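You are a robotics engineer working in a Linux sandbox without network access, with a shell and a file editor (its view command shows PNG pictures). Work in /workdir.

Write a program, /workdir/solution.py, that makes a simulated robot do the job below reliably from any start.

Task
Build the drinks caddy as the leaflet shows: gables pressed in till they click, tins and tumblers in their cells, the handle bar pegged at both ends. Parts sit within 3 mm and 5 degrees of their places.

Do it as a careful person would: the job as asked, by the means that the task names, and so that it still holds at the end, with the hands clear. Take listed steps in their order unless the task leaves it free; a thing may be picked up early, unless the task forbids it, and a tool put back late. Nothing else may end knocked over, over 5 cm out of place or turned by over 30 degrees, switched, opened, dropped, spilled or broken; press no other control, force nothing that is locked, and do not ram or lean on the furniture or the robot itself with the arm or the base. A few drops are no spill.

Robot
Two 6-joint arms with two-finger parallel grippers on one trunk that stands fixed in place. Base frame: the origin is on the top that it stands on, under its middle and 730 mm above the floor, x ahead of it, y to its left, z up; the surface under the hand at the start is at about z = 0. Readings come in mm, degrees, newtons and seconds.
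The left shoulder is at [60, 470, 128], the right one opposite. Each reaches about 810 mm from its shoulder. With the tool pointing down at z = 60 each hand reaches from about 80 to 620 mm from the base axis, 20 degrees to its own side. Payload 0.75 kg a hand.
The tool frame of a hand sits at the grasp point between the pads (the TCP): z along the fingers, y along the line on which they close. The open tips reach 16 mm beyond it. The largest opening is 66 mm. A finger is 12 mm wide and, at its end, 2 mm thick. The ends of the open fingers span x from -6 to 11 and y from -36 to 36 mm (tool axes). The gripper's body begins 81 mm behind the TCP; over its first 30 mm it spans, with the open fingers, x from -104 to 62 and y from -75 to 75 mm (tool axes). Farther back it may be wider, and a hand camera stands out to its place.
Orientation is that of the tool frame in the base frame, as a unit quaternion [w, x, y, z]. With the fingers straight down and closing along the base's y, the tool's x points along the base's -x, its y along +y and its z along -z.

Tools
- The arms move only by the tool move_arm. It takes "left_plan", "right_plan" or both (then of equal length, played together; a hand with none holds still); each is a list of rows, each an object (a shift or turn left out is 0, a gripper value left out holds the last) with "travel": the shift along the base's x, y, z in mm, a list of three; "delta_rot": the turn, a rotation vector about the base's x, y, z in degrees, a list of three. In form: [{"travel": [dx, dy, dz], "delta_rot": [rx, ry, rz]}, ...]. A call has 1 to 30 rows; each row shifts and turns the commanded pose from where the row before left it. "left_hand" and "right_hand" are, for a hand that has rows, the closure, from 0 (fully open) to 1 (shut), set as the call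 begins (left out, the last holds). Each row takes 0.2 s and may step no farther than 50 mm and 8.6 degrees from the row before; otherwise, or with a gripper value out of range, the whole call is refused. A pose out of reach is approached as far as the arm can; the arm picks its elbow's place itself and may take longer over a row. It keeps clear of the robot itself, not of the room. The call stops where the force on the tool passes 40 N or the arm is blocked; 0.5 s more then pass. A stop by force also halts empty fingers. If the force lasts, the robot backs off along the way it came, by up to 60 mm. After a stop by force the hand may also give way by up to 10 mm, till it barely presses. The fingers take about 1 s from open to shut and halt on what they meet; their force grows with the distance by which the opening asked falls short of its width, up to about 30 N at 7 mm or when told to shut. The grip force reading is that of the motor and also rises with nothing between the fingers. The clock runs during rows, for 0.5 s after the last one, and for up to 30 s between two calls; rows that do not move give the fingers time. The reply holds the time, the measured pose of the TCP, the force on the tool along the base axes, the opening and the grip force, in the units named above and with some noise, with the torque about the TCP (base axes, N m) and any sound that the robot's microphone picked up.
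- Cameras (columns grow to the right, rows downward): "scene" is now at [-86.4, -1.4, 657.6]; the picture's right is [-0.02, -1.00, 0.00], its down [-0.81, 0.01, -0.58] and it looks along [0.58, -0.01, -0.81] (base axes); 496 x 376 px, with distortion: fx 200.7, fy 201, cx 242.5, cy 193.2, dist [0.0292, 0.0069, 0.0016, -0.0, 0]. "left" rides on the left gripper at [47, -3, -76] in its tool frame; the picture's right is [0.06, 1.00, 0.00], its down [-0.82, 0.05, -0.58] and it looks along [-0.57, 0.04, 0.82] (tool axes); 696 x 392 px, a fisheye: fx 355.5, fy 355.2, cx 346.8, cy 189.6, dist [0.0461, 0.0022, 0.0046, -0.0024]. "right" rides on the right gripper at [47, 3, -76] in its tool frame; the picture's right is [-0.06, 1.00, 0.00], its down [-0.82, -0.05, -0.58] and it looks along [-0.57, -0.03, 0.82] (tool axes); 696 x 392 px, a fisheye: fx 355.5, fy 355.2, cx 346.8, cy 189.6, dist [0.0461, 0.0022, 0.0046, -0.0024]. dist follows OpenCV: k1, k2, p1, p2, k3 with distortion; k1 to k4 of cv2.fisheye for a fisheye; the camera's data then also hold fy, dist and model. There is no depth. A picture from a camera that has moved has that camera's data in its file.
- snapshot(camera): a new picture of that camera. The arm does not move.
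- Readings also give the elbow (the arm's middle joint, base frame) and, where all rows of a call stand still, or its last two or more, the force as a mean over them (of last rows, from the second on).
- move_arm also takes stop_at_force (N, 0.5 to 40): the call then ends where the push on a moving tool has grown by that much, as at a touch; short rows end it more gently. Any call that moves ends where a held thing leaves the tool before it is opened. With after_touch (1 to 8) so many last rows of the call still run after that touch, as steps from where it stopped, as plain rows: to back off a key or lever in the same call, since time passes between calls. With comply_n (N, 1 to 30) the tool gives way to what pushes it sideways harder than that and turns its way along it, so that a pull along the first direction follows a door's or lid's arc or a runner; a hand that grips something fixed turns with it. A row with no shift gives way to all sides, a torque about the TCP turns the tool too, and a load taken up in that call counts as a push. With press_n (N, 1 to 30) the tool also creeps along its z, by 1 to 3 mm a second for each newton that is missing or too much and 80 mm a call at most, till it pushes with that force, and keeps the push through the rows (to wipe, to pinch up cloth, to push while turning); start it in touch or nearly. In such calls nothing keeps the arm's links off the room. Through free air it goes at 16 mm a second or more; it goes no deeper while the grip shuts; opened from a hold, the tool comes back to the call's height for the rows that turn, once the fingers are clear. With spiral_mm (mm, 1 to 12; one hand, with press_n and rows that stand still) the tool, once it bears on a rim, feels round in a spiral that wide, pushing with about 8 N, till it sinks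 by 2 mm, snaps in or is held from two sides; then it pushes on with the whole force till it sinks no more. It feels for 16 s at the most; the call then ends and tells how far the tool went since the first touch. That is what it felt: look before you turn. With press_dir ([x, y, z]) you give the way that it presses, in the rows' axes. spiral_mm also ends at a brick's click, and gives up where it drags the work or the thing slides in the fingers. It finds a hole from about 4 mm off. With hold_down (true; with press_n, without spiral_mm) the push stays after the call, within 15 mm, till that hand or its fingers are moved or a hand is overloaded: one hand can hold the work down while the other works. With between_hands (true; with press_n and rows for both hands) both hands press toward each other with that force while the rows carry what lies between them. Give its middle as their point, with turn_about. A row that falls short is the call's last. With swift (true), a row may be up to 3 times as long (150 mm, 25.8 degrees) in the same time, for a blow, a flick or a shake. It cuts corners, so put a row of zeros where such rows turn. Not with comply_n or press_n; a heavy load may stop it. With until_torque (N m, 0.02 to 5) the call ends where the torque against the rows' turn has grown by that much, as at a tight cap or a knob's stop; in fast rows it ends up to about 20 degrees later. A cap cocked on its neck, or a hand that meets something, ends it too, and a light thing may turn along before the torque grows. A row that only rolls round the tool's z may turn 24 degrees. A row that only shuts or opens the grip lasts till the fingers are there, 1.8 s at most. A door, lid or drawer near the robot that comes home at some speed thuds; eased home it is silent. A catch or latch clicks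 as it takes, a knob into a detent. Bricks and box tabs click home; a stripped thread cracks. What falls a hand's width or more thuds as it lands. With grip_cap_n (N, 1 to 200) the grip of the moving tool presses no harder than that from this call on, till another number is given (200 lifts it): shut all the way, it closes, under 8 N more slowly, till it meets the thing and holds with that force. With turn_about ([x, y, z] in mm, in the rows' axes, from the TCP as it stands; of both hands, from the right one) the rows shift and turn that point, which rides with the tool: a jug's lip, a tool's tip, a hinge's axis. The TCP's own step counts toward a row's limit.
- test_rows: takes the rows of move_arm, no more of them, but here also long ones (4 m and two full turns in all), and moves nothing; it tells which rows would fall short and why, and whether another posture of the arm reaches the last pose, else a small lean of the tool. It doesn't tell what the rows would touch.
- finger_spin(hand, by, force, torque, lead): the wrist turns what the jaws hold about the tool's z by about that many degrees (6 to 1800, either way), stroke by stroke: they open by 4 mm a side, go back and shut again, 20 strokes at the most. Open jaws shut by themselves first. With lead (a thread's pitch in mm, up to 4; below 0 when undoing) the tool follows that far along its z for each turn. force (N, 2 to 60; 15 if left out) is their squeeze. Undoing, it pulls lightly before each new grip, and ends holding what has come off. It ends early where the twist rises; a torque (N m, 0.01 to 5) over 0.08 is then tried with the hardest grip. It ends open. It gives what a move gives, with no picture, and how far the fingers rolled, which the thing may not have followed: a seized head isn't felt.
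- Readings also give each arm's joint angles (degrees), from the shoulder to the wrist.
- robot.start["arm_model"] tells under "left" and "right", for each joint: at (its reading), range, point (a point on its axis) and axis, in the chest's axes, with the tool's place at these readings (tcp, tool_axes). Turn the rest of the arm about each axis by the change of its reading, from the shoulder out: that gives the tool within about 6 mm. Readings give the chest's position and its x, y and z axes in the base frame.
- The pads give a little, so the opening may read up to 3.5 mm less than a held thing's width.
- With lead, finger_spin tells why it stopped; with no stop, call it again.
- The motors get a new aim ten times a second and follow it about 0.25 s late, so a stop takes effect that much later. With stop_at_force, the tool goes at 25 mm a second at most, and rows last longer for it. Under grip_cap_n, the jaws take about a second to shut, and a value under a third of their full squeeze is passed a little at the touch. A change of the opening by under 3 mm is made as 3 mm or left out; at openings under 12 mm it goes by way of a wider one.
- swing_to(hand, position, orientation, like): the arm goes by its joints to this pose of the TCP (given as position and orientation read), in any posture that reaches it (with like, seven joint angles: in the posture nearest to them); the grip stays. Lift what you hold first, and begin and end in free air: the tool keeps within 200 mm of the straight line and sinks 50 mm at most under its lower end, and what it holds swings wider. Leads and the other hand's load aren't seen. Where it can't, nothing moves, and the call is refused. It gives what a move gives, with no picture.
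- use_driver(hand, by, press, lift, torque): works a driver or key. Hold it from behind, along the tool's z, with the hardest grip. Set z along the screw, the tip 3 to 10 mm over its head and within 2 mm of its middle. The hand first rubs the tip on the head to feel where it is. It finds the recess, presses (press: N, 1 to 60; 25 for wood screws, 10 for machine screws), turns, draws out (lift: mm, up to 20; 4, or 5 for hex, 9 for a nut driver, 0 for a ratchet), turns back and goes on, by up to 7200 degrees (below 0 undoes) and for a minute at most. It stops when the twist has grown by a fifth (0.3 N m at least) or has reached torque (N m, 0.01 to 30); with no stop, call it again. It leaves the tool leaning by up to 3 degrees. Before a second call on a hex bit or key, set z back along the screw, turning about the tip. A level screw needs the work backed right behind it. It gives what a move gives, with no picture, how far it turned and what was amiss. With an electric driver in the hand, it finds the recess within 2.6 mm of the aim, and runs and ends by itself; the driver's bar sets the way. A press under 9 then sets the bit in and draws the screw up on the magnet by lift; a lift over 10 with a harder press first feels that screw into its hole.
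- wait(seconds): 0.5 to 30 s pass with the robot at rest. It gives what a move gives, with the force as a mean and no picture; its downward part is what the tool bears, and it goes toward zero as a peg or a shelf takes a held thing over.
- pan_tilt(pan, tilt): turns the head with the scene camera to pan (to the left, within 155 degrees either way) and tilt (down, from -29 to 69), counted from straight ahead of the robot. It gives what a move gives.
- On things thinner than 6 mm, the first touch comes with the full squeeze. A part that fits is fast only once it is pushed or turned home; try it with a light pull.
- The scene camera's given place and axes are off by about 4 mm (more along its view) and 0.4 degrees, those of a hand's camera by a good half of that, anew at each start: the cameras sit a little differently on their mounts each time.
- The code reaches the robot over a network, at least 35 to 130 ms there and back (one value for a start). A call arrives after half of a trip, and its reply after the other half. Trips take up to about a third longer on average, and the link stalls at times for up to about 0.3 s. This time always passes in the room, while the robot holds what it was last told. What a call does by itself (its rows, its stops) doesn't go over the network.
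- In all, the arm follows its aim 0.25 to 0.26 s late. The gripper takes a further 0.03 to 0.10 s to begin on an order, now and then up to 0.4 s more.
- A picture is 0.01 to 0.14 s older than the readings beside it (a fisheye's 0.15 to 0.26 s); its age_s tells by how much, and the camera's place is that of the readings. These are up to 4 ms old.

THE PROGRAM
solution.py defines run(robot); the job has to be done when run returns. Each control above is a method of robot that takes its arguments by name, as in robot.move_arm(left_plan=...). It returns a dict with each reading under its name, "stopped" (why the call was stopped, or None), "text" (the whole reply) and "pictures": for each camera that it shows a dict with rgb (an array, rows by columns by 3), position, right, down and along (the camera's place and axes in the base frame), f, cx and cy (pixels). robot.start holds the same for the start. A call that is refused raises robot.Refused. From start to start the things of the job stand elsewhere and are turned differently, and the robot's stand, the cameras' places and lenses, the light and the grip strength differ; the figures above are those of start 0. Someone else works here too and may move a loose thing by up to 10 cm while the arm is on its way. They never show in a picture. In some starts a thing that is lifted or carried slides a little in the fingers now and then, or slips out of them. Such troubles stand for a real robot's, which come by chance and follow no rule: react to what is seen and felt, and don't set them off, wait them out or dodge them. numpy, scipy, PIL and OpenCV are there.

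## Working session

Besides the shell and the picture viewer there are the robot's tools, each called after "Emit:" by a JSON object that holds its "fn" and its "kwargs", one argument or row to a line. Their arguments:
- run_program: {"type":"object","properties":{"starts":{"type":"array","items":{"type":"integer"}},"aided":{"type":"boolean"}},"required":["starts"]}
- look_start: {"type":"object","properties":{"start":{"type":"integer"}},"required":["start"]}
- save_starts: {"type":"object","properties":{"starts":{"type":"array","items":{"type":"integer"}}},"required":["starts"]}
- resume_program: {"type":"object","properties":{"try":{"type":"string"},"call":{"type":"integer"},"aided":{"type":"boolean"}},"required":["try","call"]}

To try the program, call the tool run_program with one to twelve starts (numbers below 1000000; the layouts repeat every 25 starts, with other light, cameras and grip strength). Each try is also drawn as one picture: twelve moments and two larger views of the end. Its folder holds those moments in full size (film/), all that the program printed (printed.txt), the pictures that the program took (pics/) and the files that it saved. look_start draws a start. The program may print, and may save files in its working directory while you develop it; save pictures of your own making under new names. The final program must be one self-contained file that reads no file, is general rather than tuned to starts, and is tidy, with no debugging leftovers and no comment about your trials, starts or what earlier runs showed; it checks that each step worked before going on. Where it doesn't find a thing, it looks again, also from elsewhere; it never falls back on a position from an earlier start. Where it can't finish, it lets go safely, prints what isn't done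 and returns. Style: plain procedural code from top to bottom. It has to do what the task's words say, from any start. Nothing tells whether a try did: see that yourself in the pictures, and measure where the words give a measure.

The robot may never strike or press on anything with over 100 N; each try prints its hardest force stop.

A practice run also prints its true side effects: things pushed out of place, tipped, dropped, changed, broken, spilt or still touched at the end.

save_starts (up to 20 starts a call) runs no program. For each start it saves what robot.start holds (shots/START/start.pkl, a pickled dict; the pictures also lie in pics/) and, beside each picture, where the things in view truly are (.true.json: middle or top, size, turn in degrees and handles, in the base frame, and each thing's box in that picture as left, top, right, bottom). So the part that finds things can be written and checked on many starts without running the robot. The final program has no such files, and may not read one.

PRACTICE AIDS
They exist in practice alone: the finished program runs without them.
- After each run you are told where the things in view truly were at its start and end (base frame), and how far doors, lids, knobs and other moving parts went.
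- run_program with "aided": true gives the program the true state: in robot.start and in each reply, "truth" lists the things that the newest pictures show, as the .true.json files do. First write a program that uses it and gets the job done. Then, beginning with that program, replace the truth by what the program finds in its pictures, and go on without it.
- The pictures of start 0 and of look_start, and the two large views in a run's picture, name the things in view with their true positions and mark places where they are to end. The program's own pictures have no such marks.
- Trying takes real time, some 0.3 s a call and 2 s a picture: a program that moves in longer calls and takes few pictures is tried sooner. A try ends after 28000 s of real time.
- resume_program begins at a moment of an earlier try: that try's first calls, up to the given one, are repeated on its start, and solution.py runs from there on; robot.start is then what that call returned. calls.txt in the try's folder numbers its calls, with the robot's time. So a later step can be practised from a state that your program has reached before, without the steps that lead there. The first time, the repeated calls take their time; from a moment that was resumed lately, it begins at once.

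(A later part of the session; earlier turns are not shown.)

```bash
cd /workdir && cat src/d_motion.py
```

```text
# ---------------------------------------------------------------- moving
#
# Each joint rests somewhere in a band round its command: it trails by its friction and hangs by its
# share of the weight. The commands lead by that much, and a Kalman filter learns the amounts:
# sag (6), friction (6) and the error of the book-kept command (6).

SAG = np.array([0.0, 1.25, 0.25, 0.0, 0.17, 0.0])
FRICTION = np.array([0.12, 1.15, 0.4, 0.08, 0.2, 0.12])
LAG_SPREAD = np.r_[0.1, 0.3, 0.2, 0.2, 0.2, 0.1, 0.2 * FRICTION, 3, 3, 6, 0.5, 0.5, 0.5]
SCATTER = np.array([0.55, 0.55, 0.55, 0.12, 0.12, 0.12])
COMPLIANCE = np.array([0.24, 0.26, 0.2, 0.8, 0.55, 1.0])
FULL_OPENING = 66.0


def new_arm(hand, reading):
    q = read_joints(hand, reading)
    arm = Record(hand=hand, q=q, lag=np.r_[SAG, FRICTION, np.zeros(6)], lag_cov=np.diag(LAG_SPREAD ** 2),
                 base=np.eye(4), offsets=np.zeros(6), mount=np.eye(4),
                 camera=inverse(forward(hand, q)) @ given_pose(reading["pictures"][hand]),
                 opening=reading[hand + "_grip_width"], force=np.zeros(3), holds=None, hold=None, grip=None)
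    lose_command(arm)
    return arm


def tool(arm, q=None):
    """Where the tool truly is, or would be at other joint readings."""
    return arm.base @ forward(arm.hand, (arm.q if q is None else q) + arm.offsets)


def postures(arm, poses):
    """The joint readings for true poses."""
    return solve_joints(arm.hand, inverse(arm.base) @ poses) - arm.offsets


def joints_for(arm, T, spare=0.0):
    """The joint readings for a pose; None unless it lies within reach with that many degrees to spare."""
    q = postures(arm, T)
    return q if spare_of(q) > spare else None


def arm_bodies(arm, q=None):
    joints = chain(arm.hand, arm.q if q is None else q)[1]
    links = [link_body(joints[0] * [1, 1, 0], joints[0], 75), link_body(joints[0], joints[2], 50),
             link_body(joints[2], joints[3], 50)]
    return gripper_bodies(tool(arm, q), arm.opening) + links


def carry(arm):
    if arm.holds:
        arm.holds.T = tool(arm) @ inverse(arm.grip)


def take_reading(job, reading):
    for arm in job.arms.values():
        arm.q = read_joints(arm.hand, reading)
        arm.opening = reading[arm.hand + "_grip_width"]
        arm.force = np.array(reading[arm.hand + "_force"])
        carry(arm)
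    job.clicks += str(reading.get("heard")).count("snap")
    return reading


def weight_shares(q):
    """How each joint's sag and friction compare with those at a middling reach."""
    lever = (0.55 * math.sin(math.radians(q[1] + 11)) + 0.45 * math.sin(math.radians(q[1] + q[2]))) / 0.75
    return np.array([1, lever, 1, 1, 1, 1]), np.array([1, 0.4 + 0.6 * abs(lever), 1, 1, 1, 1])


def command_for(arm, q, side):
    """The command under which the joints come to rest at q, when they get there from that side."""
    hanging, rubbing = weight_shares(q)
    return moved(forward(arm.hand, q + side * rubbing * arm.lag[6:12] - hanging * arm.lag[:6]), -arm.lag[12:])


def learn_lag(arm, sliding, distance):
    """Updates the lag model from the joints that were sliding when the arm came to rest."""
    aimed = solve_joints(arm.hand, moved(arm.command, arm.lag[12:]))
    if spare_of(aimed) < -5:
        return
    hanging, rubbing = weight_shares(arm.q)
    to_joints = np.linalg.inv(jacobian(arm.hand, arm.q))
    arm.lag_cov[12:, 12:] += np.diag((0.35 + min(distance, 300) / 90) * SCATTER) ** 2
    H = np.hstack([np.diag(hanging), -np.diag(rubbing * arm.side), to_joints])
    miss = wrap(arm.q - aimed) - H[:, :12] @ arm.lag[:12]
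    noise = to_joints * SCATTER ** 2 @ to_joints.T + np.diag(np.where(sliding, 0.03, FRICTION) ** 2)
    gain = arm.lag_cov @ H.T @ np.linalg.inv(H @ arm.lag_cov @ H.T + noise)
    arm.lag = arm.lag + gain @ miss
    arm.lag[6:12] = arm.lag[6:12].clip(0.4 * FRICTION, 2 * FRICTION)
    arm.lag_cov = arm.lag_cov - gain @ H @ arm.lag_cov


def send(job, arm, commands, still=0, **options):
    """Plays a list of commanded poses; returns the last reading."""
    rows, last = [], arm.command
    for command in commands:
        step = gap(last, command)
        count = int(max(norm(step[:3]) / 49, norm(step[3:]) / 8.5)) + 1
        rows += [step / count] * count
        last = command
    rows += [np.zeros(6)] * still
    for batch in np.array_split(rows, math.ceil(len(rows) / 30)):
        plan = [{"travel": row[:3].tolist(), "delta_rot": row[3:].tolist()} for row in batch]
        reading = take_reading(job, job.robot.move_arm(**{arm.hand + "_plan": plan}, **options))
        for row in batch:
            arm.command = moved(arm.command, row)
        reading["stopped"] = reading["stopped"] or reading.get("cut short")
        if reading["stopped"]:
            lose_command(arm)
            break
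    check_hold(job, arm)
    return reading


def check_hold(job, arm):
    if arm.holds and arm.opening < 0.4 * arm.hold.width:
        part, arm.holds = arm.holds, None
        lose(job, part)
        raise Trouble(f"the {part.kind} slipped out of the fingers")


def group_of(job, base):
    """A body with all that stands on or in it."""
    return [base] + [body for body in job.bodies if body.base is base]


def lose(job, body):
    """Forgets where a thing is, with all that it carries."""
    body.last_seen, body.base, body.done = body.T, None, False
    for part in group_of(job, body):
        part.T = None


def lose_command(arm):
    """Where the command is not known, it is taken to be the one that holds the arm where it is."""
    arm.side = np.zeros(6)
    arm.lag[12:] = arm.lag_cov[12:, :] = arm.lag_cov[:, 12:] = 0
    arm.lag_cov[12:, 12:] = np.diag(LAG_SPREAD[12:]) ** 2
    arm.command = command_for(arm, arm.q, arm.side)


def eased(size):
    """The shares of a way at which rows end, easing in and out; at full speed it would take size rows."""
    count = math.ceil(size) + (2 if size > 1 else 0)
    speeds = np.minimum(1, np.minimum(np.arange(1, count + 1) / 2, np.arange(count, 0, -1) ** 2 / 6))
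    return np.cumsum(speeds) / speeds.sum()


def line(arm, A, B, pace):
    """Joint angles, a row apart, on the straight way from A to B."""
    step = gap(A, B)
    size = max(norm(step[:3]) / pace, norm(step[3:]) / min(7.5, pace / 3), 0.1)
    path = [joints_for(arm, moved(A, step * share)) for share in eased(size)]
    if any(q is None for q in path):
        raise NoWay(f"a pose is out of the {arm.hand} arm's reach")
    return path


def sweep(hand, a, b, pace):
    """Joint angles, a row apart, on the even way from one posture to another."""
    spots = np.array([forward(hand, a + (b - a) * share)[:3, 3] for share in np.linspace(0, 1, 5)])
    length = np.linalg.norm(np.diff(spots, axis=0), axis=1).sum()
    turned = max(np.abs(b - a).max(), norm(gap(forward(hand, a), forward(hand, b))[3:]))
    return [a + (b - a) * share for share in eased(max(length / pace, turned / 7.5, 0.1))]


def follow(job, arm, path, still=1, free=True, **options):
    """Leads the arm through joint angles. With free, it touches nothing and the lag is learnt."""
    commands, before, start = [], arm.q, arm.q
    for q in path:
        arm.side = (arm.side + (q - before) / (0.03 + 0.1 * FRICTION)).clip(-1, 1)
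        commands.append(command_for(arm, q, arm.side))
        before = q
    reading = send(job, arm, commands, still, **options)
    if free and still and not reading["stopped"]:
        learn_lag(arm, (arm.q - start) * arm.side > 0.1, 7 * np.abs(arm.q - start).max())
    return reading


def go(job, arm, target, pace=30, **options):
    return follow(job, arm, line(arm, tool(arm), target, pace), **options)


def bear_on(job, arm, q, force):
    """Pushes on what the tool touches in a posture, leading each joint by as much as it gives under that force."""
    give = COMPLIANCE * (np.degrees(jacobian(arm.hand, q)[:3]).T @ force / 1000)
    start, end = solve_joints(arm.hand, np.array([arm.command, command_for(arm, q + give, arm.side)]))
    return send(job, arm, [forward(arm.hand, start + (end - start) * share) for share in np.linspace(0.15, 1, 7)], still=3)


def back_off(job, arm, distance):
    """Draws the tool back along its fingers, or as far as the arm can."""
    for share in (1, 0.8, 0.6, 0.4):
        target = tool(arm) @ pose(-share * distance * UP)
        if joints_for(arm, target, 1) is not None:
            return go(job, arm, target, 10, free=False, still=2)


def closure(arm, width):
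    return {arm.hand + "_hand": min(1.0, max(0.0, 1 - width / FULL_OPENING))}


def set_opening(job, arm, width, **options):
    return send(job, arm, [], 1, **closure(arm, width), **options)


# ---------------------------------------------------------------- keeping clear

POST = make_shape("dark", [round_piece((60, 0), (60, 30), sides=8), box(-130, 40, -40, 40, 30, 560),
                           box(-200, 20, -110, 110, 540, 780)], 0)
PALM_POINTS = np.vstack([PALM.marks[PALM.marks[:, 2] > -150],
                         [(x, y + x / 4, -68) for x in (-20, -7, 7, 20) for y in range(-64, 65, 13)],
                         [(x + y / 4, y, -82) for x in range(-100, -35, 9) for y in (-12, 0, 12)]])
LINK_SPOTS = np.linspace(0, 1, 7)[:, None]
BEND_RADIUS = 62.0
WALL_WAYS = np.array([[1, 0], [0, 1], [0, -1]])
CELL, CORNER = 10.0, np.array([-250.0, -900.0])
NOWHERE = Record(heights=np.full((1, 1), -1e3), walls=np.full(3, 1e4))


def hand_points(opening, held=None, grip=None):
    """Points on a hand, and on what it holds, in the tool's frame."""
    points = [finger.marks + [0, side * opening / 2, 0] for side, finger in zip((-1, 1), FINGERS)] + [PALM_POINTS]
    if held:
        points.append(apply(inverse(grip), held.shape.marks[::3]))
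    return np.vstack(points)


def placed_bodies(job):
    return [body for body in job.bodies if body.T is not None]


def fixed_obstacles(job, but):
    return [body for body in placed_bodies(job) if not among(body, but)] + [new_body("post", np.eye(4), POST)]


def obstacles(job, arm):
    return fixed_obstacles(job, [arm.holds]) + arm_bodies(job.arms[OTHER[arm.hand]])


def above_ground(job, points):
    """How high points lie above the table and the strange things on it."""
    cells = ((points[..., :2] - CORNER) / CELL).round().astype(int).clip(0, np.array(job.heights.shape) - 1)
    return points[..., 2] - job.heights[cells[..., 0], cells[..., 1]]


def room_for(job, points, radii, bodies, enough):
    """The least distance, up to enough, from some balls to the table, walls, strange things and those bodies."""
    to_walls = (job.walls - points[:, :2] @ WALL_WAYS.T).min(1)
    room = min(enough, (np.minimum(above_ground(job, points), to_walls) - radii).min())
    for body in bodies:
        corners = apply(body.T, body.shape.corners)
        slack = (radii + enough)[:, None]
        near = np.flatnonzero(((points > corners.min(0) - slack) & (points < corners.max(0) + slack)).all(1))
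        if len(near):
            wary = 12 if body.shape.colour == "dark" else 0
            depth = depth_in(body.shape, apply(inverse(body.T), points[near]))
            room = min(room, (depth - radii[near]).min() - wary)
    return room


def clearance(job, arm, path, points, bodies, enough=30.0, margins=0.0):
    """The least room, beyond any margins, that an arm has on a path, with those points in its tool's frame."""
    balls = []
    for q in path:
        T, joints, _ = chain(arm.hand, q + arm.offsets)
        bend = joints[0] + rz(q[0]) @ ry(q[1]) @ (ELBOW[2] * UP)
        balls.append(np.vstack([apply(T, points), joints[2] + LINK_SPOTS * (joints[3] - joints[2]), apply(T, [0, 0, -160]), bend]))
    balls = apply(arm.base, balls)
    radii = np.r_[np.zeros(len(points)), np.full(len(LINK_SPOTS) + 1, 42.0), BEND_RADIUS] + np.broadcast_to(margins, len(path))[:, None]
    gripper = balls[:, :len(points)] - SHOULDER[arm.hand]
    own_base = np.maximum(np.hypot(gripper[..., 0], gripper[..., 1]) - 80, gripper[..., 2] - 50) - radii[:, :len(points)]
    return min(own_base.min(), room_for(job, balls.reshape(-1, 3), radii.ravel(), bodies, enough))


def raised(arm, q, level):
    """The posture with the tool lifted to a level, and drawn in if it has to be."""
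    T = tool(arm, q)
    inward = unit((SHOULDER[arm.hand] - T[:3, 3]) * [1, 1, 0])
    for pull in range(0, 200, 25):
        lifted = joints_for(arm, shifted(T, max(0, level - T[2, 3]) * UP + pull * inward), 3)
        if lifted is not None and np.abs(lifted - q).max() < 90:
            return lifted
    return q


def plain_detours(arm, start, goal):
    """Lists of postures by way of which an arm may get to a goal: up and across, or first back along the fingers."""
    levels = (0, 150, 190, 230, 270, 310, 360)
    for level in levels:
        yield [raised(arm, start, level), raised(arm, goal, level)]
    for back, level in itertools.product((60, 120), levels[::2]):
        if (q := joints_for(arm, tool(arm, start) @ pose(-back * UP), 3)) is not None:
            yield [q, raised(arm, q, level), raised(arm, goal, level)]


def winding_detours(start, goal, is_free):
    """A list of postures found by growing a random tree from either end, if the two meet."""
    def nearest(tree, q):
        return min(tree, key=lambda way: norm((way[-1] - q) * [1, 1, 1, 0.4, 0.5, 0.3]))

    random, trees = np.random.default_rng(2), ([[start]], [[goal]])
    for number in range(500):
        own, other = trees[number % 2], trees[1 - number % 2]
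        aim = (own[random.integers(len(own))][-1] + random.normal(size=6) * random.choice([6, 15, 30]) * [1, 1, 1, 1.5, 1.5, 1.5])
        way = nearest(own, aim) + [aim.clip(JOINT_LOW + 5, JOINT_HIGH - 5)]
        if is_free(*way[-2:]):
            own.append(way)
            rest = nearest(other, way[-1])
            if is_free(way[-1], rest[-1]):
                stops, kept = (way + rest[::-1])[::1 - 2 * (number % 2)], [0]
                while kept[-1] < len(stops) - 1:
                    later = range(len(stops) - 1, kept[-1] + 1, -1)
                    kept.append(next((i for i in later if is_free(stops[kept[-1]], stops[i])), kept[-1] + 1))
                yield [stops[i] for i in kept]
                return


def rows_through(arm, stops, pace):
    """Joint angles, a row apart, through some postures. The first and the last stretch are straight."""
    path = stops[:1]
    for number, (a, b) in enumerate(zip(stops, stops[1:])):
        if np.abs(b - a).max() > 0.01:
            straight = number in (0, len(stops) - 2) and min(spare_of(a), spare_of(b)) > 1
            path += line(arm, tool(arm, a), tool(arm, b), pace) if straight else sweep(arm.hand, a, b, pace)
    return path


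def route(job, arm, goal, winding):
    """Joint angles, a row apart, on a free way to a posture; only with winding may it be other than a plain one."""
    start, bodies, points = arm.q, obstacles(job, arm), hand_points(arm.opening, arm.holds, arm.grip)
    at_ends = [min(job.margin, clearance(job, arm, [q], points, bodies)) for q in (start, goal)]
    ends = [forward(arm.hand, q)[:3, 3] for q in (start, goal)]

    def has_room(path, wanted):
        spots = np.array([forward(arm.hand, q)[:3, 3] for q in path])
        needs = [room - 1 + 0.3 * np.maximum(0, np.linalg.norm(spots - end, axis=1) - 70) for room, end in zip(at_ends, ends)]
        return spots[:, 2].max() < 480 and clearance(job, arm, path, points, bodies, 1, np.minimum(wanted, np.minimum(*needs))) >= 0

    for wanted in (job.margin, job.margin / (3 if winding else 1.5)) if at_ends[1] > -13 else ():
        more = winding_detours(start, goal, lambda a, b: has_room([b], wanted) and has_room(sweep(arm.hand, a, b, 18), wanted))
        for detour in itertools.chain(plain_detours(arm, start, goal), more if winding else ()):
            with contextlib.suppress(NoWay):
                if has_room(rows_through(arm, [start, *detour, goal], 18), wanted):
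                    return rows_through(arm, [start, *detour, goal], 34 if arm.holds else 44)
    raise NoWay(f"the {arm.hand} arm finds no free way")


def travel(job, arm, target, winding=False, **options):
    """Takes the tool to a pose by a free way."""
    goal = joints_for(arm, target)
    if goal is None:
        raise NoWay(f"a pose is out of the {arm.hand} arm's reach")
    if follow(job, arm, route(job, arm, goal, winding), 2, **options)["stopped"]:
        raise Trouble(f"the {arm.hand} arm was stopped on its way")


def park(job, arm):
    """Takes an arm out of the way, and out of the head camera's view of the work."""
    side = np.sign(SHOULDER[arm.hand][1])
    home = pose([290, side * 420, 330], rz(-side * 10) @ ry(-15) @ DOWN)
    if norm(gap(tool(arm), home)[:3]) > 30:
        with contextlib.suppress(NoWay):
            travel(job, arm, home, winding=True)
```

```bash
cd /workdir && cat src/g_planning.py
```

```text
# ---------------------------------------------------------------- choosing holds
#
# A grip is the tool's pose in a part's frame. Of each kind's sets of grips, the first is the one with
# which it is set in; the others serve to pick it up where it lies awkwardly, and to hand it over.

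PAD = np.array([2.5, 0.0, 10.0])
TILTS = (0, 15, -15, 30, -30, 45, -45)
ALL_ROUND = range(-150, 181, 30)
ACROSS_Z = (rx(90), rx(90) @ rz(180))
ACROSS_X = (rx(90) @ rz(90), rx(90) @ rz(-90))


def grip_set(width, opening, spots, tilts, frames=(np.eye(3),)):
    """Grips that close along a frame's y and lean about it, with the middle of the pads on one of the spots."""
    choices = list(itertools.product(np.array(spots, float), tilts, frames))
    return Record(width=width, opening=opening,
                  grips=np.array([pose(spot, frame @ ry(tilt) @ DOWN) @ pose(-PAD) for spot, tilt, frame in choices]),
                  costs=np.array([0.3 * min(60, abs(tilt - tilts[0])) + 0.4 * norm(np.abs(spot) - np.abs(spots[0]))
                                  for spot, tilt, _ in choices]))


def handling(way, gates, slack, hover, step, *sets, skew=0, retreat=45):
    """The way out of a kind's seat; how far out it passes narrow openings, and how far off it may be there;
    how far before the first it is measured; the turns that leave it the same; its sets of grips;
    the turn with which it is brought there; and how far the fingers draw back from it."""
    return Record(way=np.array(way, float), gates=gates, slack=slack, hover=hover, sets=sets, round=step < 180,
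                  turns=np.array([pose(R=rz(angle)) for angle in range(0, 360, step)]), retreat=retreat,
                  arrival=pose((gates[0] + hover) * np.array(way), rz(skew)))


def face_spots(xs, zs):
    return [(side * x, 0, z) for z in zs for x in xs for side in ((1, -1) if x else (1,))]


def board_handling(gate, slack, hover, spots, edge_spots, skew=0):
    return handling(UP, [gate], slack, hover, 180, grip_set(6, 24, spots, TILTS),
                    grip_set(50, 64, [(x, -5, 25) for x in edge_spots], (0, 20, -20), ACROSS_Z),
                    grip_set(6, 24, face_spots((14, 50), (17, 33)), ALL_ROUND), skew=skew)


def can_handling(height):
    return handling(UP, [50], 2.5, 45, 15, grip_set(53, 66, face_spots([0], (height - 16, height - 9)), TILTS + (60, -60)),
                    grip_set(50, 66, face_spots([0], (18, 44, 70)), ALL_ROUND))


HANDLING = {
    "divider": board_handling(11, 1.0, 20, face_spots((14, 30, 45), (22, 33)), (13, -13)),
    "gable": handling(UP, [11], 1.0, 20, 180, grip_set(6, 24, face_spots([0], [90]), TILTS),
                      grip_set(42, 60, [(0, -5, 128)], (0, 20, -20), ACROSS_X),
                      grip_set(6, 24, face_spots((0, 20), (20, 60, 100)) + face_spots([52], [25]), ALL_ROUND), retreat=75),
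    "middle rail": board_handling(25, 1.5, 45, face_spots((0, 12, 52), [33]), (0, 55, -55), skew=33),
    "side rail": board_handling(25, 1.5, 45, face_spots((0, 12, 55), [33]), (0, 60, -60)),
    "orange tin": can_handling(88), "lemon tin": can_handling(88), "berry tin": can_handling(88),
    "tumbler": can_handling(84),
    "bar": handling([-1, 0, 0], [228, 30], 1.6, 20, 180, grip_set(16, 36, [(-115, 0, 3)], (-35, -25, -45)),
                    grip_set(16, 36, face_spots((0, 60), [2]), TILTS), grip_set(16, 36, [(0, -2, 0)], TILTS, ACROSS_Z)),
    "peg": handling(UP, [26], 0.9, 20, 15, grip_set(16, 28, face_spots([0], (17, 20, 13)), TILTS + (60, -60, 90, -90)),
                    grip_set(52, 64, [(0, -2, 0), (0, -3.5, 0)], (0, 15, -15), ACROSS_Z),
                    grip_set(6, 16, face_spots([0], [-10]), ALL_ROUND)),
}
SEATS = {
    "divider": [pose([x, 0, 0], rz(90)) for x in (-33, 33)],
    "gable": [pose([x, 0, 0], rz(90)) for x in (-99, 99)],
    "middle rail": [pose()],
    "side rail": [pose([0, y, 0]) for y in (-66, 66)],
    "orange tin": [pose([-66, 33, 0])], "lemon tin": [pose([0, 33, 0])], "berry tin": [pose([66, 33, 0])],
    "tumbler": [pose([x, -33, 0]) for x in (-66, 0, 66)],
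    "bar": [pose([0, 0, HOLE_HEIGHT])],
    "peg": [pose([x, 0, HOLE_HEIGHT + 8]) for x in (-111, 111)],
}
CANS = ("orange tin", "lemon tin", "berry tin", "tumbler")
LEAST_ROOM = 1.0
HANDOVER_COST = 40.0
PALM_CORNERS = np.array([[0, -77, -70], [0, 77, -70], [64, 0, -80], [-106, 0, -82], [-106, 0, -138], [0, 0, -200], [0, 0, 0]])


def pick_poses(part, grips):
    """For each grip and turn: the tool's poses before the grasp, at it, and after the lift."""
    T = part.T @ HANDLING[part.kind].turns @ grips[:, None]
    return np.stack([T @ pose(-50 * UP), T, pose(45 * UP) @ T], 2)


def place_poses(kind, seat, grips):
    """For each grip and turn: the tool's poses from before the entry to the seat, and after letting go."""
    rules = HANDLING[kind]
    shorts = np.linspace(rules.gates[0] + rules.hover, 0, 2 + rules.gates[0] // 70)
    poses = [seat @ rules.turns @ T @ grips[:, None] for T in [rules.arrival] + [pose(short * rules.way) for short in shorts]]
    return np.stack(poses + [poses[-1] @ pose(-rules.retreat * UP)], 2)


def reach_costs(job, arm, poses):
    """The postures for rows of poses, and for each row a cost that grows near the joints' limits.

    It is infinite where the arm cannot get there, or would plainly meet the room or the head's post."""
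    paths = postures(arm, poses)
    spare = spare_of(paths).min(-1)
    swing, raised = np.radians(paths[..., 0]), np.radians(paths[..., 1])
    bend = SHOULDER[arm.hand][:2] + ELBOW[2] * np.sin(raised)[..., None] * np.stack([np.cos(swing), np.sin(swing)], -1)
    palm = poses[..., None, :3, 3] + PALM_CORNERS @ np.swapaxes(poses[..., :3, :3], -1, -2)
    free = (bend @ WALL_WAYS.T < job.walls - BEND_RADIUS - 4).all(-1)
    free &= (((palm[..., 0] > 60) | (np.abs(palm[..., 1]) > 60)) & (above_ground(job, palm) > 5)).all(-1)
    smooth = np.abs(np.diff(paths, axis=-2)).max((-1, -2), initial=0) < 45
    return paths, np.where((spare > 3) & smooth & free.all(-1), 150 / np.maximum(spare - 1, 1), np.inf)


def best_row(job, arm, poses, points, bodies, more=0):
    """The cost and the number of the row of poses that is easiest to reach and leaves most room."""
    paths, costs = reach_costs(job, arm, poses)
    costs, best = costs + more, (np.inf, 0)
    for row in np.argsort(costs):
        if costs[row] >= best[0]:
            break
        room = clearance(job, arm, paths[row], points, bodies, 10)
        if room > LEAST_ROOM:
            best = min(best, (costs[row] + 60 / room - 6, row))
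    return best


def fits_round(part, grip, opening):
    return depth_in(part.shape, apply(grip, hand_points(opening))).min() > LEAST_ROOM


def pick_choice(job, arm, part, hold, number, ignored=()):
    """How an arm would pick a part up with one of a set's grips, and at what cost."""
    grip, cost, row = hold.grips[number], np.inf, 0
    if fits_round(part, grip, hold.opening):
        cost, row = best_row(job, arm, pick_poses(part, grip[None])[0], hand_points(hold.opening),
                             fixed_obstacles(job, [part, *ignored]))
    cost += 25 * sum(plan.part is part and plan.arm is arm and (plan.grip == grip).all() for plan in job.failed_picks)
    return Record(cost=cost + hold.costs[number], part=part, arm=arm, hold=hold, grip=grip, turn=HANDLING[part.kind].turns[row])


def place_choice(job, arm, part, seat, grip):
    """What it costs to set a part in with a grip, and how it is best turned in its seat."""
    rules, seat, bodies = HANDLING[part.kind], job.floor.T @ seat, fixed_obstacles(job, [part])
    poses, hole = place_poses(part.kind, seat, grip[None])[0], seat[:3, 3] + UP
    blind = part.kind == "peg" and cast(bodies, hole, unit((poses[:, -2] @ arm.camera)[:, :3, 3] - hole))[0] < 80
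    cost, row = best_row(job, arm, poses, hand_points(rules.sets[0].width + 4), bodies, 15 * blind)
    return Record(cost=cost, turn=rules.turns[row])


def cheapest(bounds, evaluate):
    """The cheapest of some choices, from lower bounds of their costs and a function for the whole; None if none will do."""
    best = Record(cost=np.inf)
    for bound, *choice in sorted(bounds, key=lambda item: item[0]):
        if bound >= best.cost:
            break
        best = min(best, evaluate(*choice), key=lambda found: found.cost)
    return best if best.cost < np.inf else None


def with_cost(choice, more):
    return Record(**dict(vars(choice), cost=choice.cost + more))


def plan_direct(job, part, seat):
    """The best way for one arm to pick a part up and set it into a seat."""
    hold = HANDLING[part.kind].sets[0]
    picks, places = pick_poses(part, hold.grips), place_poses(part.kind, job.floor.T @ seat, hold.grips)

    def evaluate(arm, number):
        pick = pick_choice(job, arm, part, hold, number)
        return with_cost(pick, place_choice(job, arm, part, seat, pick.grip).cost if pick.cost < np.inf else 0)

    return cheapest([(cost, arm, number) for arm in job.arms.values() for number, cost in enumerate(
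        hold.costs + reach_costs(job, arm, picks)[1].min(1) + reach_costs(job, arm, places)[1].min(1))], evaluate)


def finishing_costs(job, arm, part, seat):
    """For each set of grips: what is left to do once an arm holds a part with each of them."""
    sets = HANDLING[part.kind].sets
    costs = [hold.costs + 2 * HANDOVER_COST for hold in sets]
    for number, grip in enumerate(sets[0].grips):
        costs[0][number] = sets[0].costs[number] + min(2 * HANDOVER_COST, place_choice(job, arm, part, seat, grip).cost)
    return costs


def taking_over(part, giver_hold, giver_grip, costs):
    """The best grip for the other hand on a held part, given the costs of each set's grips; None if there is none."""
    rules = HANDLING[part.kind]
    giver = gripper_bodies(giver_grip, giver_hold.width)
    giver += [body for back in (0, 15, 30) for body in gripper_bodies(giver_grip @ pose(-back * UP), giver_hold.width + 6)[:2]]
    turns, bounds = rules.turns[::1 + rules.round], []

    def rooms(points, grips):
        points = (points @ np.swapaxes(grips[..., :3, :3], -1, -2) + grips[..., None, :3, 3]).reshape(-1, 3)
        depths = np.min([depth_in(body.shape, apply(inverse(body.T), points)) for body in giver], axis=0)
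        return depths.reshape(grips.shape[:-2] + (-1,)).min(-1)

    def evaluate(hold, number, turn, cost):
        grip, points = turn @ hold.grips[number], hand_points(hold.opening)
        points = np.vstack([points, points - 20 * UP, points - 40 * UP, hand_points(hold.width)])
        room = min(12, rooms(points, grip)) if fits_round(part, grip, hold.opening) else 0
        return Record(cost=cost + 60 / room - 5 if room > 2.5 else np.inf, hold=hold, grip=hold.grips[number], turn=turn)

    for hold, set_costs in zip(rules.sets, costs):
        grips = turns @ hold.grips[:, None]
        totals = set_costs[:, None] + 8 * (1 + grips[..., :3, 2] @ giver_grip[:3, 2])
        for number, row in np.argwhere(rooms(hand_points(hold.opening)[::9], grips) > 2.5):
            bounds.append((totals[number, row], hold, number, turns[row], totals[number, row]))
    return cheapest(bounds, evaluate)


def plan_handover(job, part, seat):
    """The best way to pick a part up so that the other arm can take it over."""
    rules, bounds = HANDLING[part.kind], []
    for arm in job.arms.values():
        picks = [hold.costs + reach_costs(job, arm, pick_poses(part, hold.grips))[1].min(1) for hold in rules.sets]
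        if min(costs.min() for costs in picks) < np.inf:
            rest = finishing_costs(job, job.arms[OTHER[arm.hand]], part, seat)
            bounds += [(cost + rest[0].min() + HANDOVER_COST, arm, hold, number, rest)
                       for hold, costs in zip(rules.sets, picks) for number, cost in enumerate(costs)]

    def evaluate(arm, hold, number, rest):
        pick = pick_choice(job, arm, part, hold, number)
        over = taking_over(part, hold, pick.grip, rest) if pick.cost < np.inf else None
        return with_cost(pick, HANDOVER_COST + over.cost if over else np.inf)

    return cheapest(bounds, evaluate)


def plan_transfer(job, part, seat):
    """The best arm, grip and turn for picking up a part that is to go into a seat; None if there is none."""
    plan = plan_direct(job, part, seat)
    if plan is None or plan.cost > HANDOVER_COST + 30:
        plan = min(filter(None, (plan, plan_handover(job, part, seat))), key=lambda plan: plan.cost, default=None)
    if plan:
        plan.seat = seat
    return plan


def plan_meeting(job, giver, taker, taker_grip):
    """The pose of a held part at which both arms are at ease while it changes hands; None if there is none."""
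    part, bodies = giver.holds, fixed_obstacles(job, [giver.holds])
    random = np.random.default_rng(4)
    T = np.tile(np.eye(4), (6000, 1, 1))
    T[:, :3, :3] = Rotation.from_quat(random.normal(size=(len(T), 4))).as_matrix()
    middles = random.uniform([240, -120, 150], [460, 200, 280], (len(T), 3))
    T[:, :3, 3] = middles - T[:, :3, :3] @ (giver.grip + taker_grip)[:3, 3] / 2
    rows = [np.stack([T @ grip, T @ grip @ pose(-back * UP)], 1) for grip, back in ((giver.grip, 90), (taker_grip, 50))]
    (giving, costs), (taking, more) = (reach_costs(job, arm, poses) for arm, poses in zip((giver, taker), rows))
    over_caddy = (np.abs(apply(inverse(job.floor.T), middles)[:, :2]) < [140, 105]).all(1)
    costs = costs + more + 0.05 * middles[:, 2] + 8 * over_caddy + 0.02 * np.abs(giving[:, 0] - giver.q).max(1)
    for row in np.argsort(costs)[:min(80, np.isfinite(costs).sum())]:
        links = arm_bodies(giver, giving[row, 0])[3:]
        if min(clearance(job, giver, giving[row], hand_points(giver.opening, part, giver.grip), bodies),
               clearance(job, taker, taking[row], hand_points(FULL_OPENING), bodies + links)) >= job.margin + 5:
            return T[row]
    return None


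# ---------------------------------------------------------------- choosing where the caddy stands

OUTLINE = SHAPES["floor"].marks[SHAPES["floor"].marks[:, 2] < -11.9][::3]
FINE = 4.0


def flat_poses(spots):
    """Poses of the caddy from rows of x, y and heading."""
    T = np.tile(pose(12 * UP), spots.shape[:-1] + (1, 1))
    T[..., :2, 3] = spots[..., :2]
    T[..., :3, :3] = Rotation.from_rotvec(spots.reshape(-1, 3)[:, 2:] * UP, degrees=True).as_matrix().reshape(T[..., :3, :3].shape)
    return T


def free_table(job, but):
    """For each spot of the table: how far it is to the nearest thing, but for some."""
    taken = cv2.resize(np.uint8(job.heights > 0), None, fx=CELL / FINE, fy=CELL / FINE, interpolation=cv2.INTER_NEAREST)
    outlines = [apply(body.T, body.shape.corners) for body in fixed_obstacles(job, but)]
    for corners in outlines + [round_piece((100, 0)) + shoulder for shoulder in SHOULDER.values()]:
        cv2.fillConvexPoly(taken, cv2.convexHull(np.int32(((corners[:, :2] - CORNER) / FINE).round()[:, ::-1])), 1)
    spots = np.moveaxis(np.indices(taken.shape), 0, -1) * FINE + CORNER
    taken |= (spots[..., 0] < 0) | (spots @ WALL_WAYS.T > job.walls).any(-1)
    return np.float32(ndimage.distance_transform_edt(1 - taken) * FINE)


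def room_on_table(free, spots):
    T = flat_poses(spots)
    points = T[..., None, :2, 3] + OUTLINE[:, :2] @ np.swapaxes(T[..., :2, :2], -1, -2)
    return sample(free, (points.reshape(-1, len(OUTLINE), 2) - CORNER)[..., ::-1] / FINE).min(1).reshape(spots.shape[:-1])


def stand_picks(job, part):
    """For each arm: the cost of picking a part up with each of its first grips, once the parts before it are gone."""
    kinds, hold = list(SEATS), HANDLING[part.kind].sets[0]
    gone = [body for body in job.bodies if body.kind in kinds[:kinds.index(part.kind) + 1] or body is job.floor]
    return [np.array([pick_choice(job, arm, part, hold, number, gone).cost for number in range(len(hold.grips))])
            for arm in job.arms.values()]


def stand_places(job, kind, seat, stands):
    """For each arm, pose of the caddy and first grip: roughly what it costs to set a part into a seat."""
    rules, kinds = HANDLING[kind], list(SEATS)
    rows = place_poses(kind, seat, rules.sets[0].grips)[:, ::1 + 2 * rules.round]
    built = [new_body(other, T) for other in kinds[:kinds.index(kind) + 1] for T in SEATS[other] if norm(gap(T, seat)[:3]) > 1]
    points = hand_points(rules.sets[0].width + 4)
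    costs = np.full((2, len(stands), len(rows)), np.inf)
    for number, row in itertools.product(range(len(rows)), range(rows.shape[1])):
        balls = np.vstack([apply(T, points) for T in rows[number, row]])
        if room_for(NOWHERE, balls, np.zeros(len(balls)), built, 2 * LEAST_ROOM) > LEAST_ROOM:
            for arm, arm_costs in zip(job.arms.values(), costs):
                found = reach_costs(job, arm, stands[:, None] @ rows[number, row, :-1])[1]
                arm_costs[:, number] = np.minimum(arm_costs[:, number], found)
    return costs


def parts_of(job, *kinds):
    return [body for body in job.bodies if body.kind in kinds]


def open_seats(job, kind):
    return [seat for seat in job.seats[kind]
            if not any(body.done and body.kind == kind and norm(gap(body.seat, seat)[:3]) < 20 for body in job.bodies)]


def loose_parts(job, kind):
    return [body for body in placed_bodies(job) if body.kind == kind and not body.done]


def work_costs(job, kind, stands):
    """For each pose of the caddy: how hard it would be to put in the loose parts of a kind."""
    parts, seats, hold = loose_parts(job, kind), open_seats(job, kind), HANDLING[kind].sets[0]
    if not seats:
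        return np.zeros(len(stands))
    places = [stand_places(job, kind, seat, stands) for seat in seats]
    costs = np.array([[np.minimum(HANDOVER_COST + 25 + (place + hold.costs).min((0, 2)), 250) for place in places]] * len(seats))
    for i, part in enumerate(parts):
        picks = np.array(stand_picks(job, part))
        costs[i] = np.minimum(costs[i], [(place + picks[:, None]).min((0, 2)) for place in places])
    return np.min([sum(costs[i, j] ** 2 for i, j in enumerate(order)) for order in itertools.permutations(range(len(seats)))], axis=0)


def next_transfer(job, kind):
    """The plan for the part of a kind that is best put in next; None if there is none."""
    parts, seats = loose_parts(job, kind), open_seats(job, kind)
    plans = [[plan_transfer(job, part, seat) for seat in seats] for part in parts]
    orders = [[plans[i][j] for i, j in enumerate(order)] for order in itertools.permutations(range(len(seats)), len(parts))]
    best = min(orders, key=lambda order: sum(plan.cost if plan else 200 for plan in order), default=[])
    if kind == "peg" and len(seats) > 1:
        outer = np.sign(parts_of(job, "bar")[0].seat[0, 3])
        best = [plan for row in ([best] + plans) for plan in row if plan and plan.seat[0, 3] * outer >= 0][:1]
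    return min(filter(None, best), key=lambda plan: plan.cost, default=None)


def spot_of(T):
    return np.r_[T[:2, 3], heading(T[:3, 0])]


def drag_route(free, start, goal, spots):
    """The places on the roomiest way, with one bend, along which the caddy can slide to a goal; None if there is none."""
    bends = np.vstack([(start + goal) / 2, spots[np.random.default_rng(3).permutation(len(spots))[:300]]])
    bends[:, 2] = bends[0, 2] + wrap(bends[:, 2] - bends[0, 2], 180)
    shares = np.linspace(0, 1, 9)[1:, None]
    ways = np.concatenate([start + (bends[:, None] - start) * shares, bends[:, None] + (goal - bends[:, None]) * shares], 1)
    room = room_on_table(free, ways).min(1)
    length = (np.linalg.norm((bends - start) * [1, 1, 2], axis=1) + np.linalg.norm((goal - bends) * [1, 1, 2], axis=1))
    best = np.argmax(np.minimum(room, 20) - length / 25 - 100 * (room < min(10, room_on_table(free, start[None])[0] - 1)))
    return ways[best] if room[best] >= min(10, room_on_table(free, start[None])[0] - 1) else None


def better_stands(job):
    """Ways to slide the caddy to where the rest of the job is clearly easier, best first."""
    free, here = free_table(job, group_of(job, job.floor)), spot_of(job.floor.T)
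    spots = np.array(list(itertools.product(range(190, 360, 20), range(-60, 260, 20), range(-90, 90, 10))), float)
    spots = np.vstack([here, spots[room_on_table(free, spots) > 16]])
    spots[:, 2] = here[2] + wrap(spots[:, 2] - here[2], 180)
    halves = (0,) if any(body.done and body.kind in CANS for body in job.bodies) else (0, 180)
    costs = np.min([sum(work_costs(job, kind, flat_poses(spots + [0, 0, half])) for kind in CANS) for half in halves], axis=0)
    costs += sum(work_costs(job, kind, flat_poses(spots)) for kind in SEATS if kind not in CANS)
    costs[1:] += 500 + 3 * np.linalg.norm((spots[1:] - here) * [1, 1, 2], axis=1)
    for number in np.argsort(costs)[:40]:
        if number == 0:
            return
        way = drag_route(free, here, spots[number], spots)
        if way is not None:
            yield way
```

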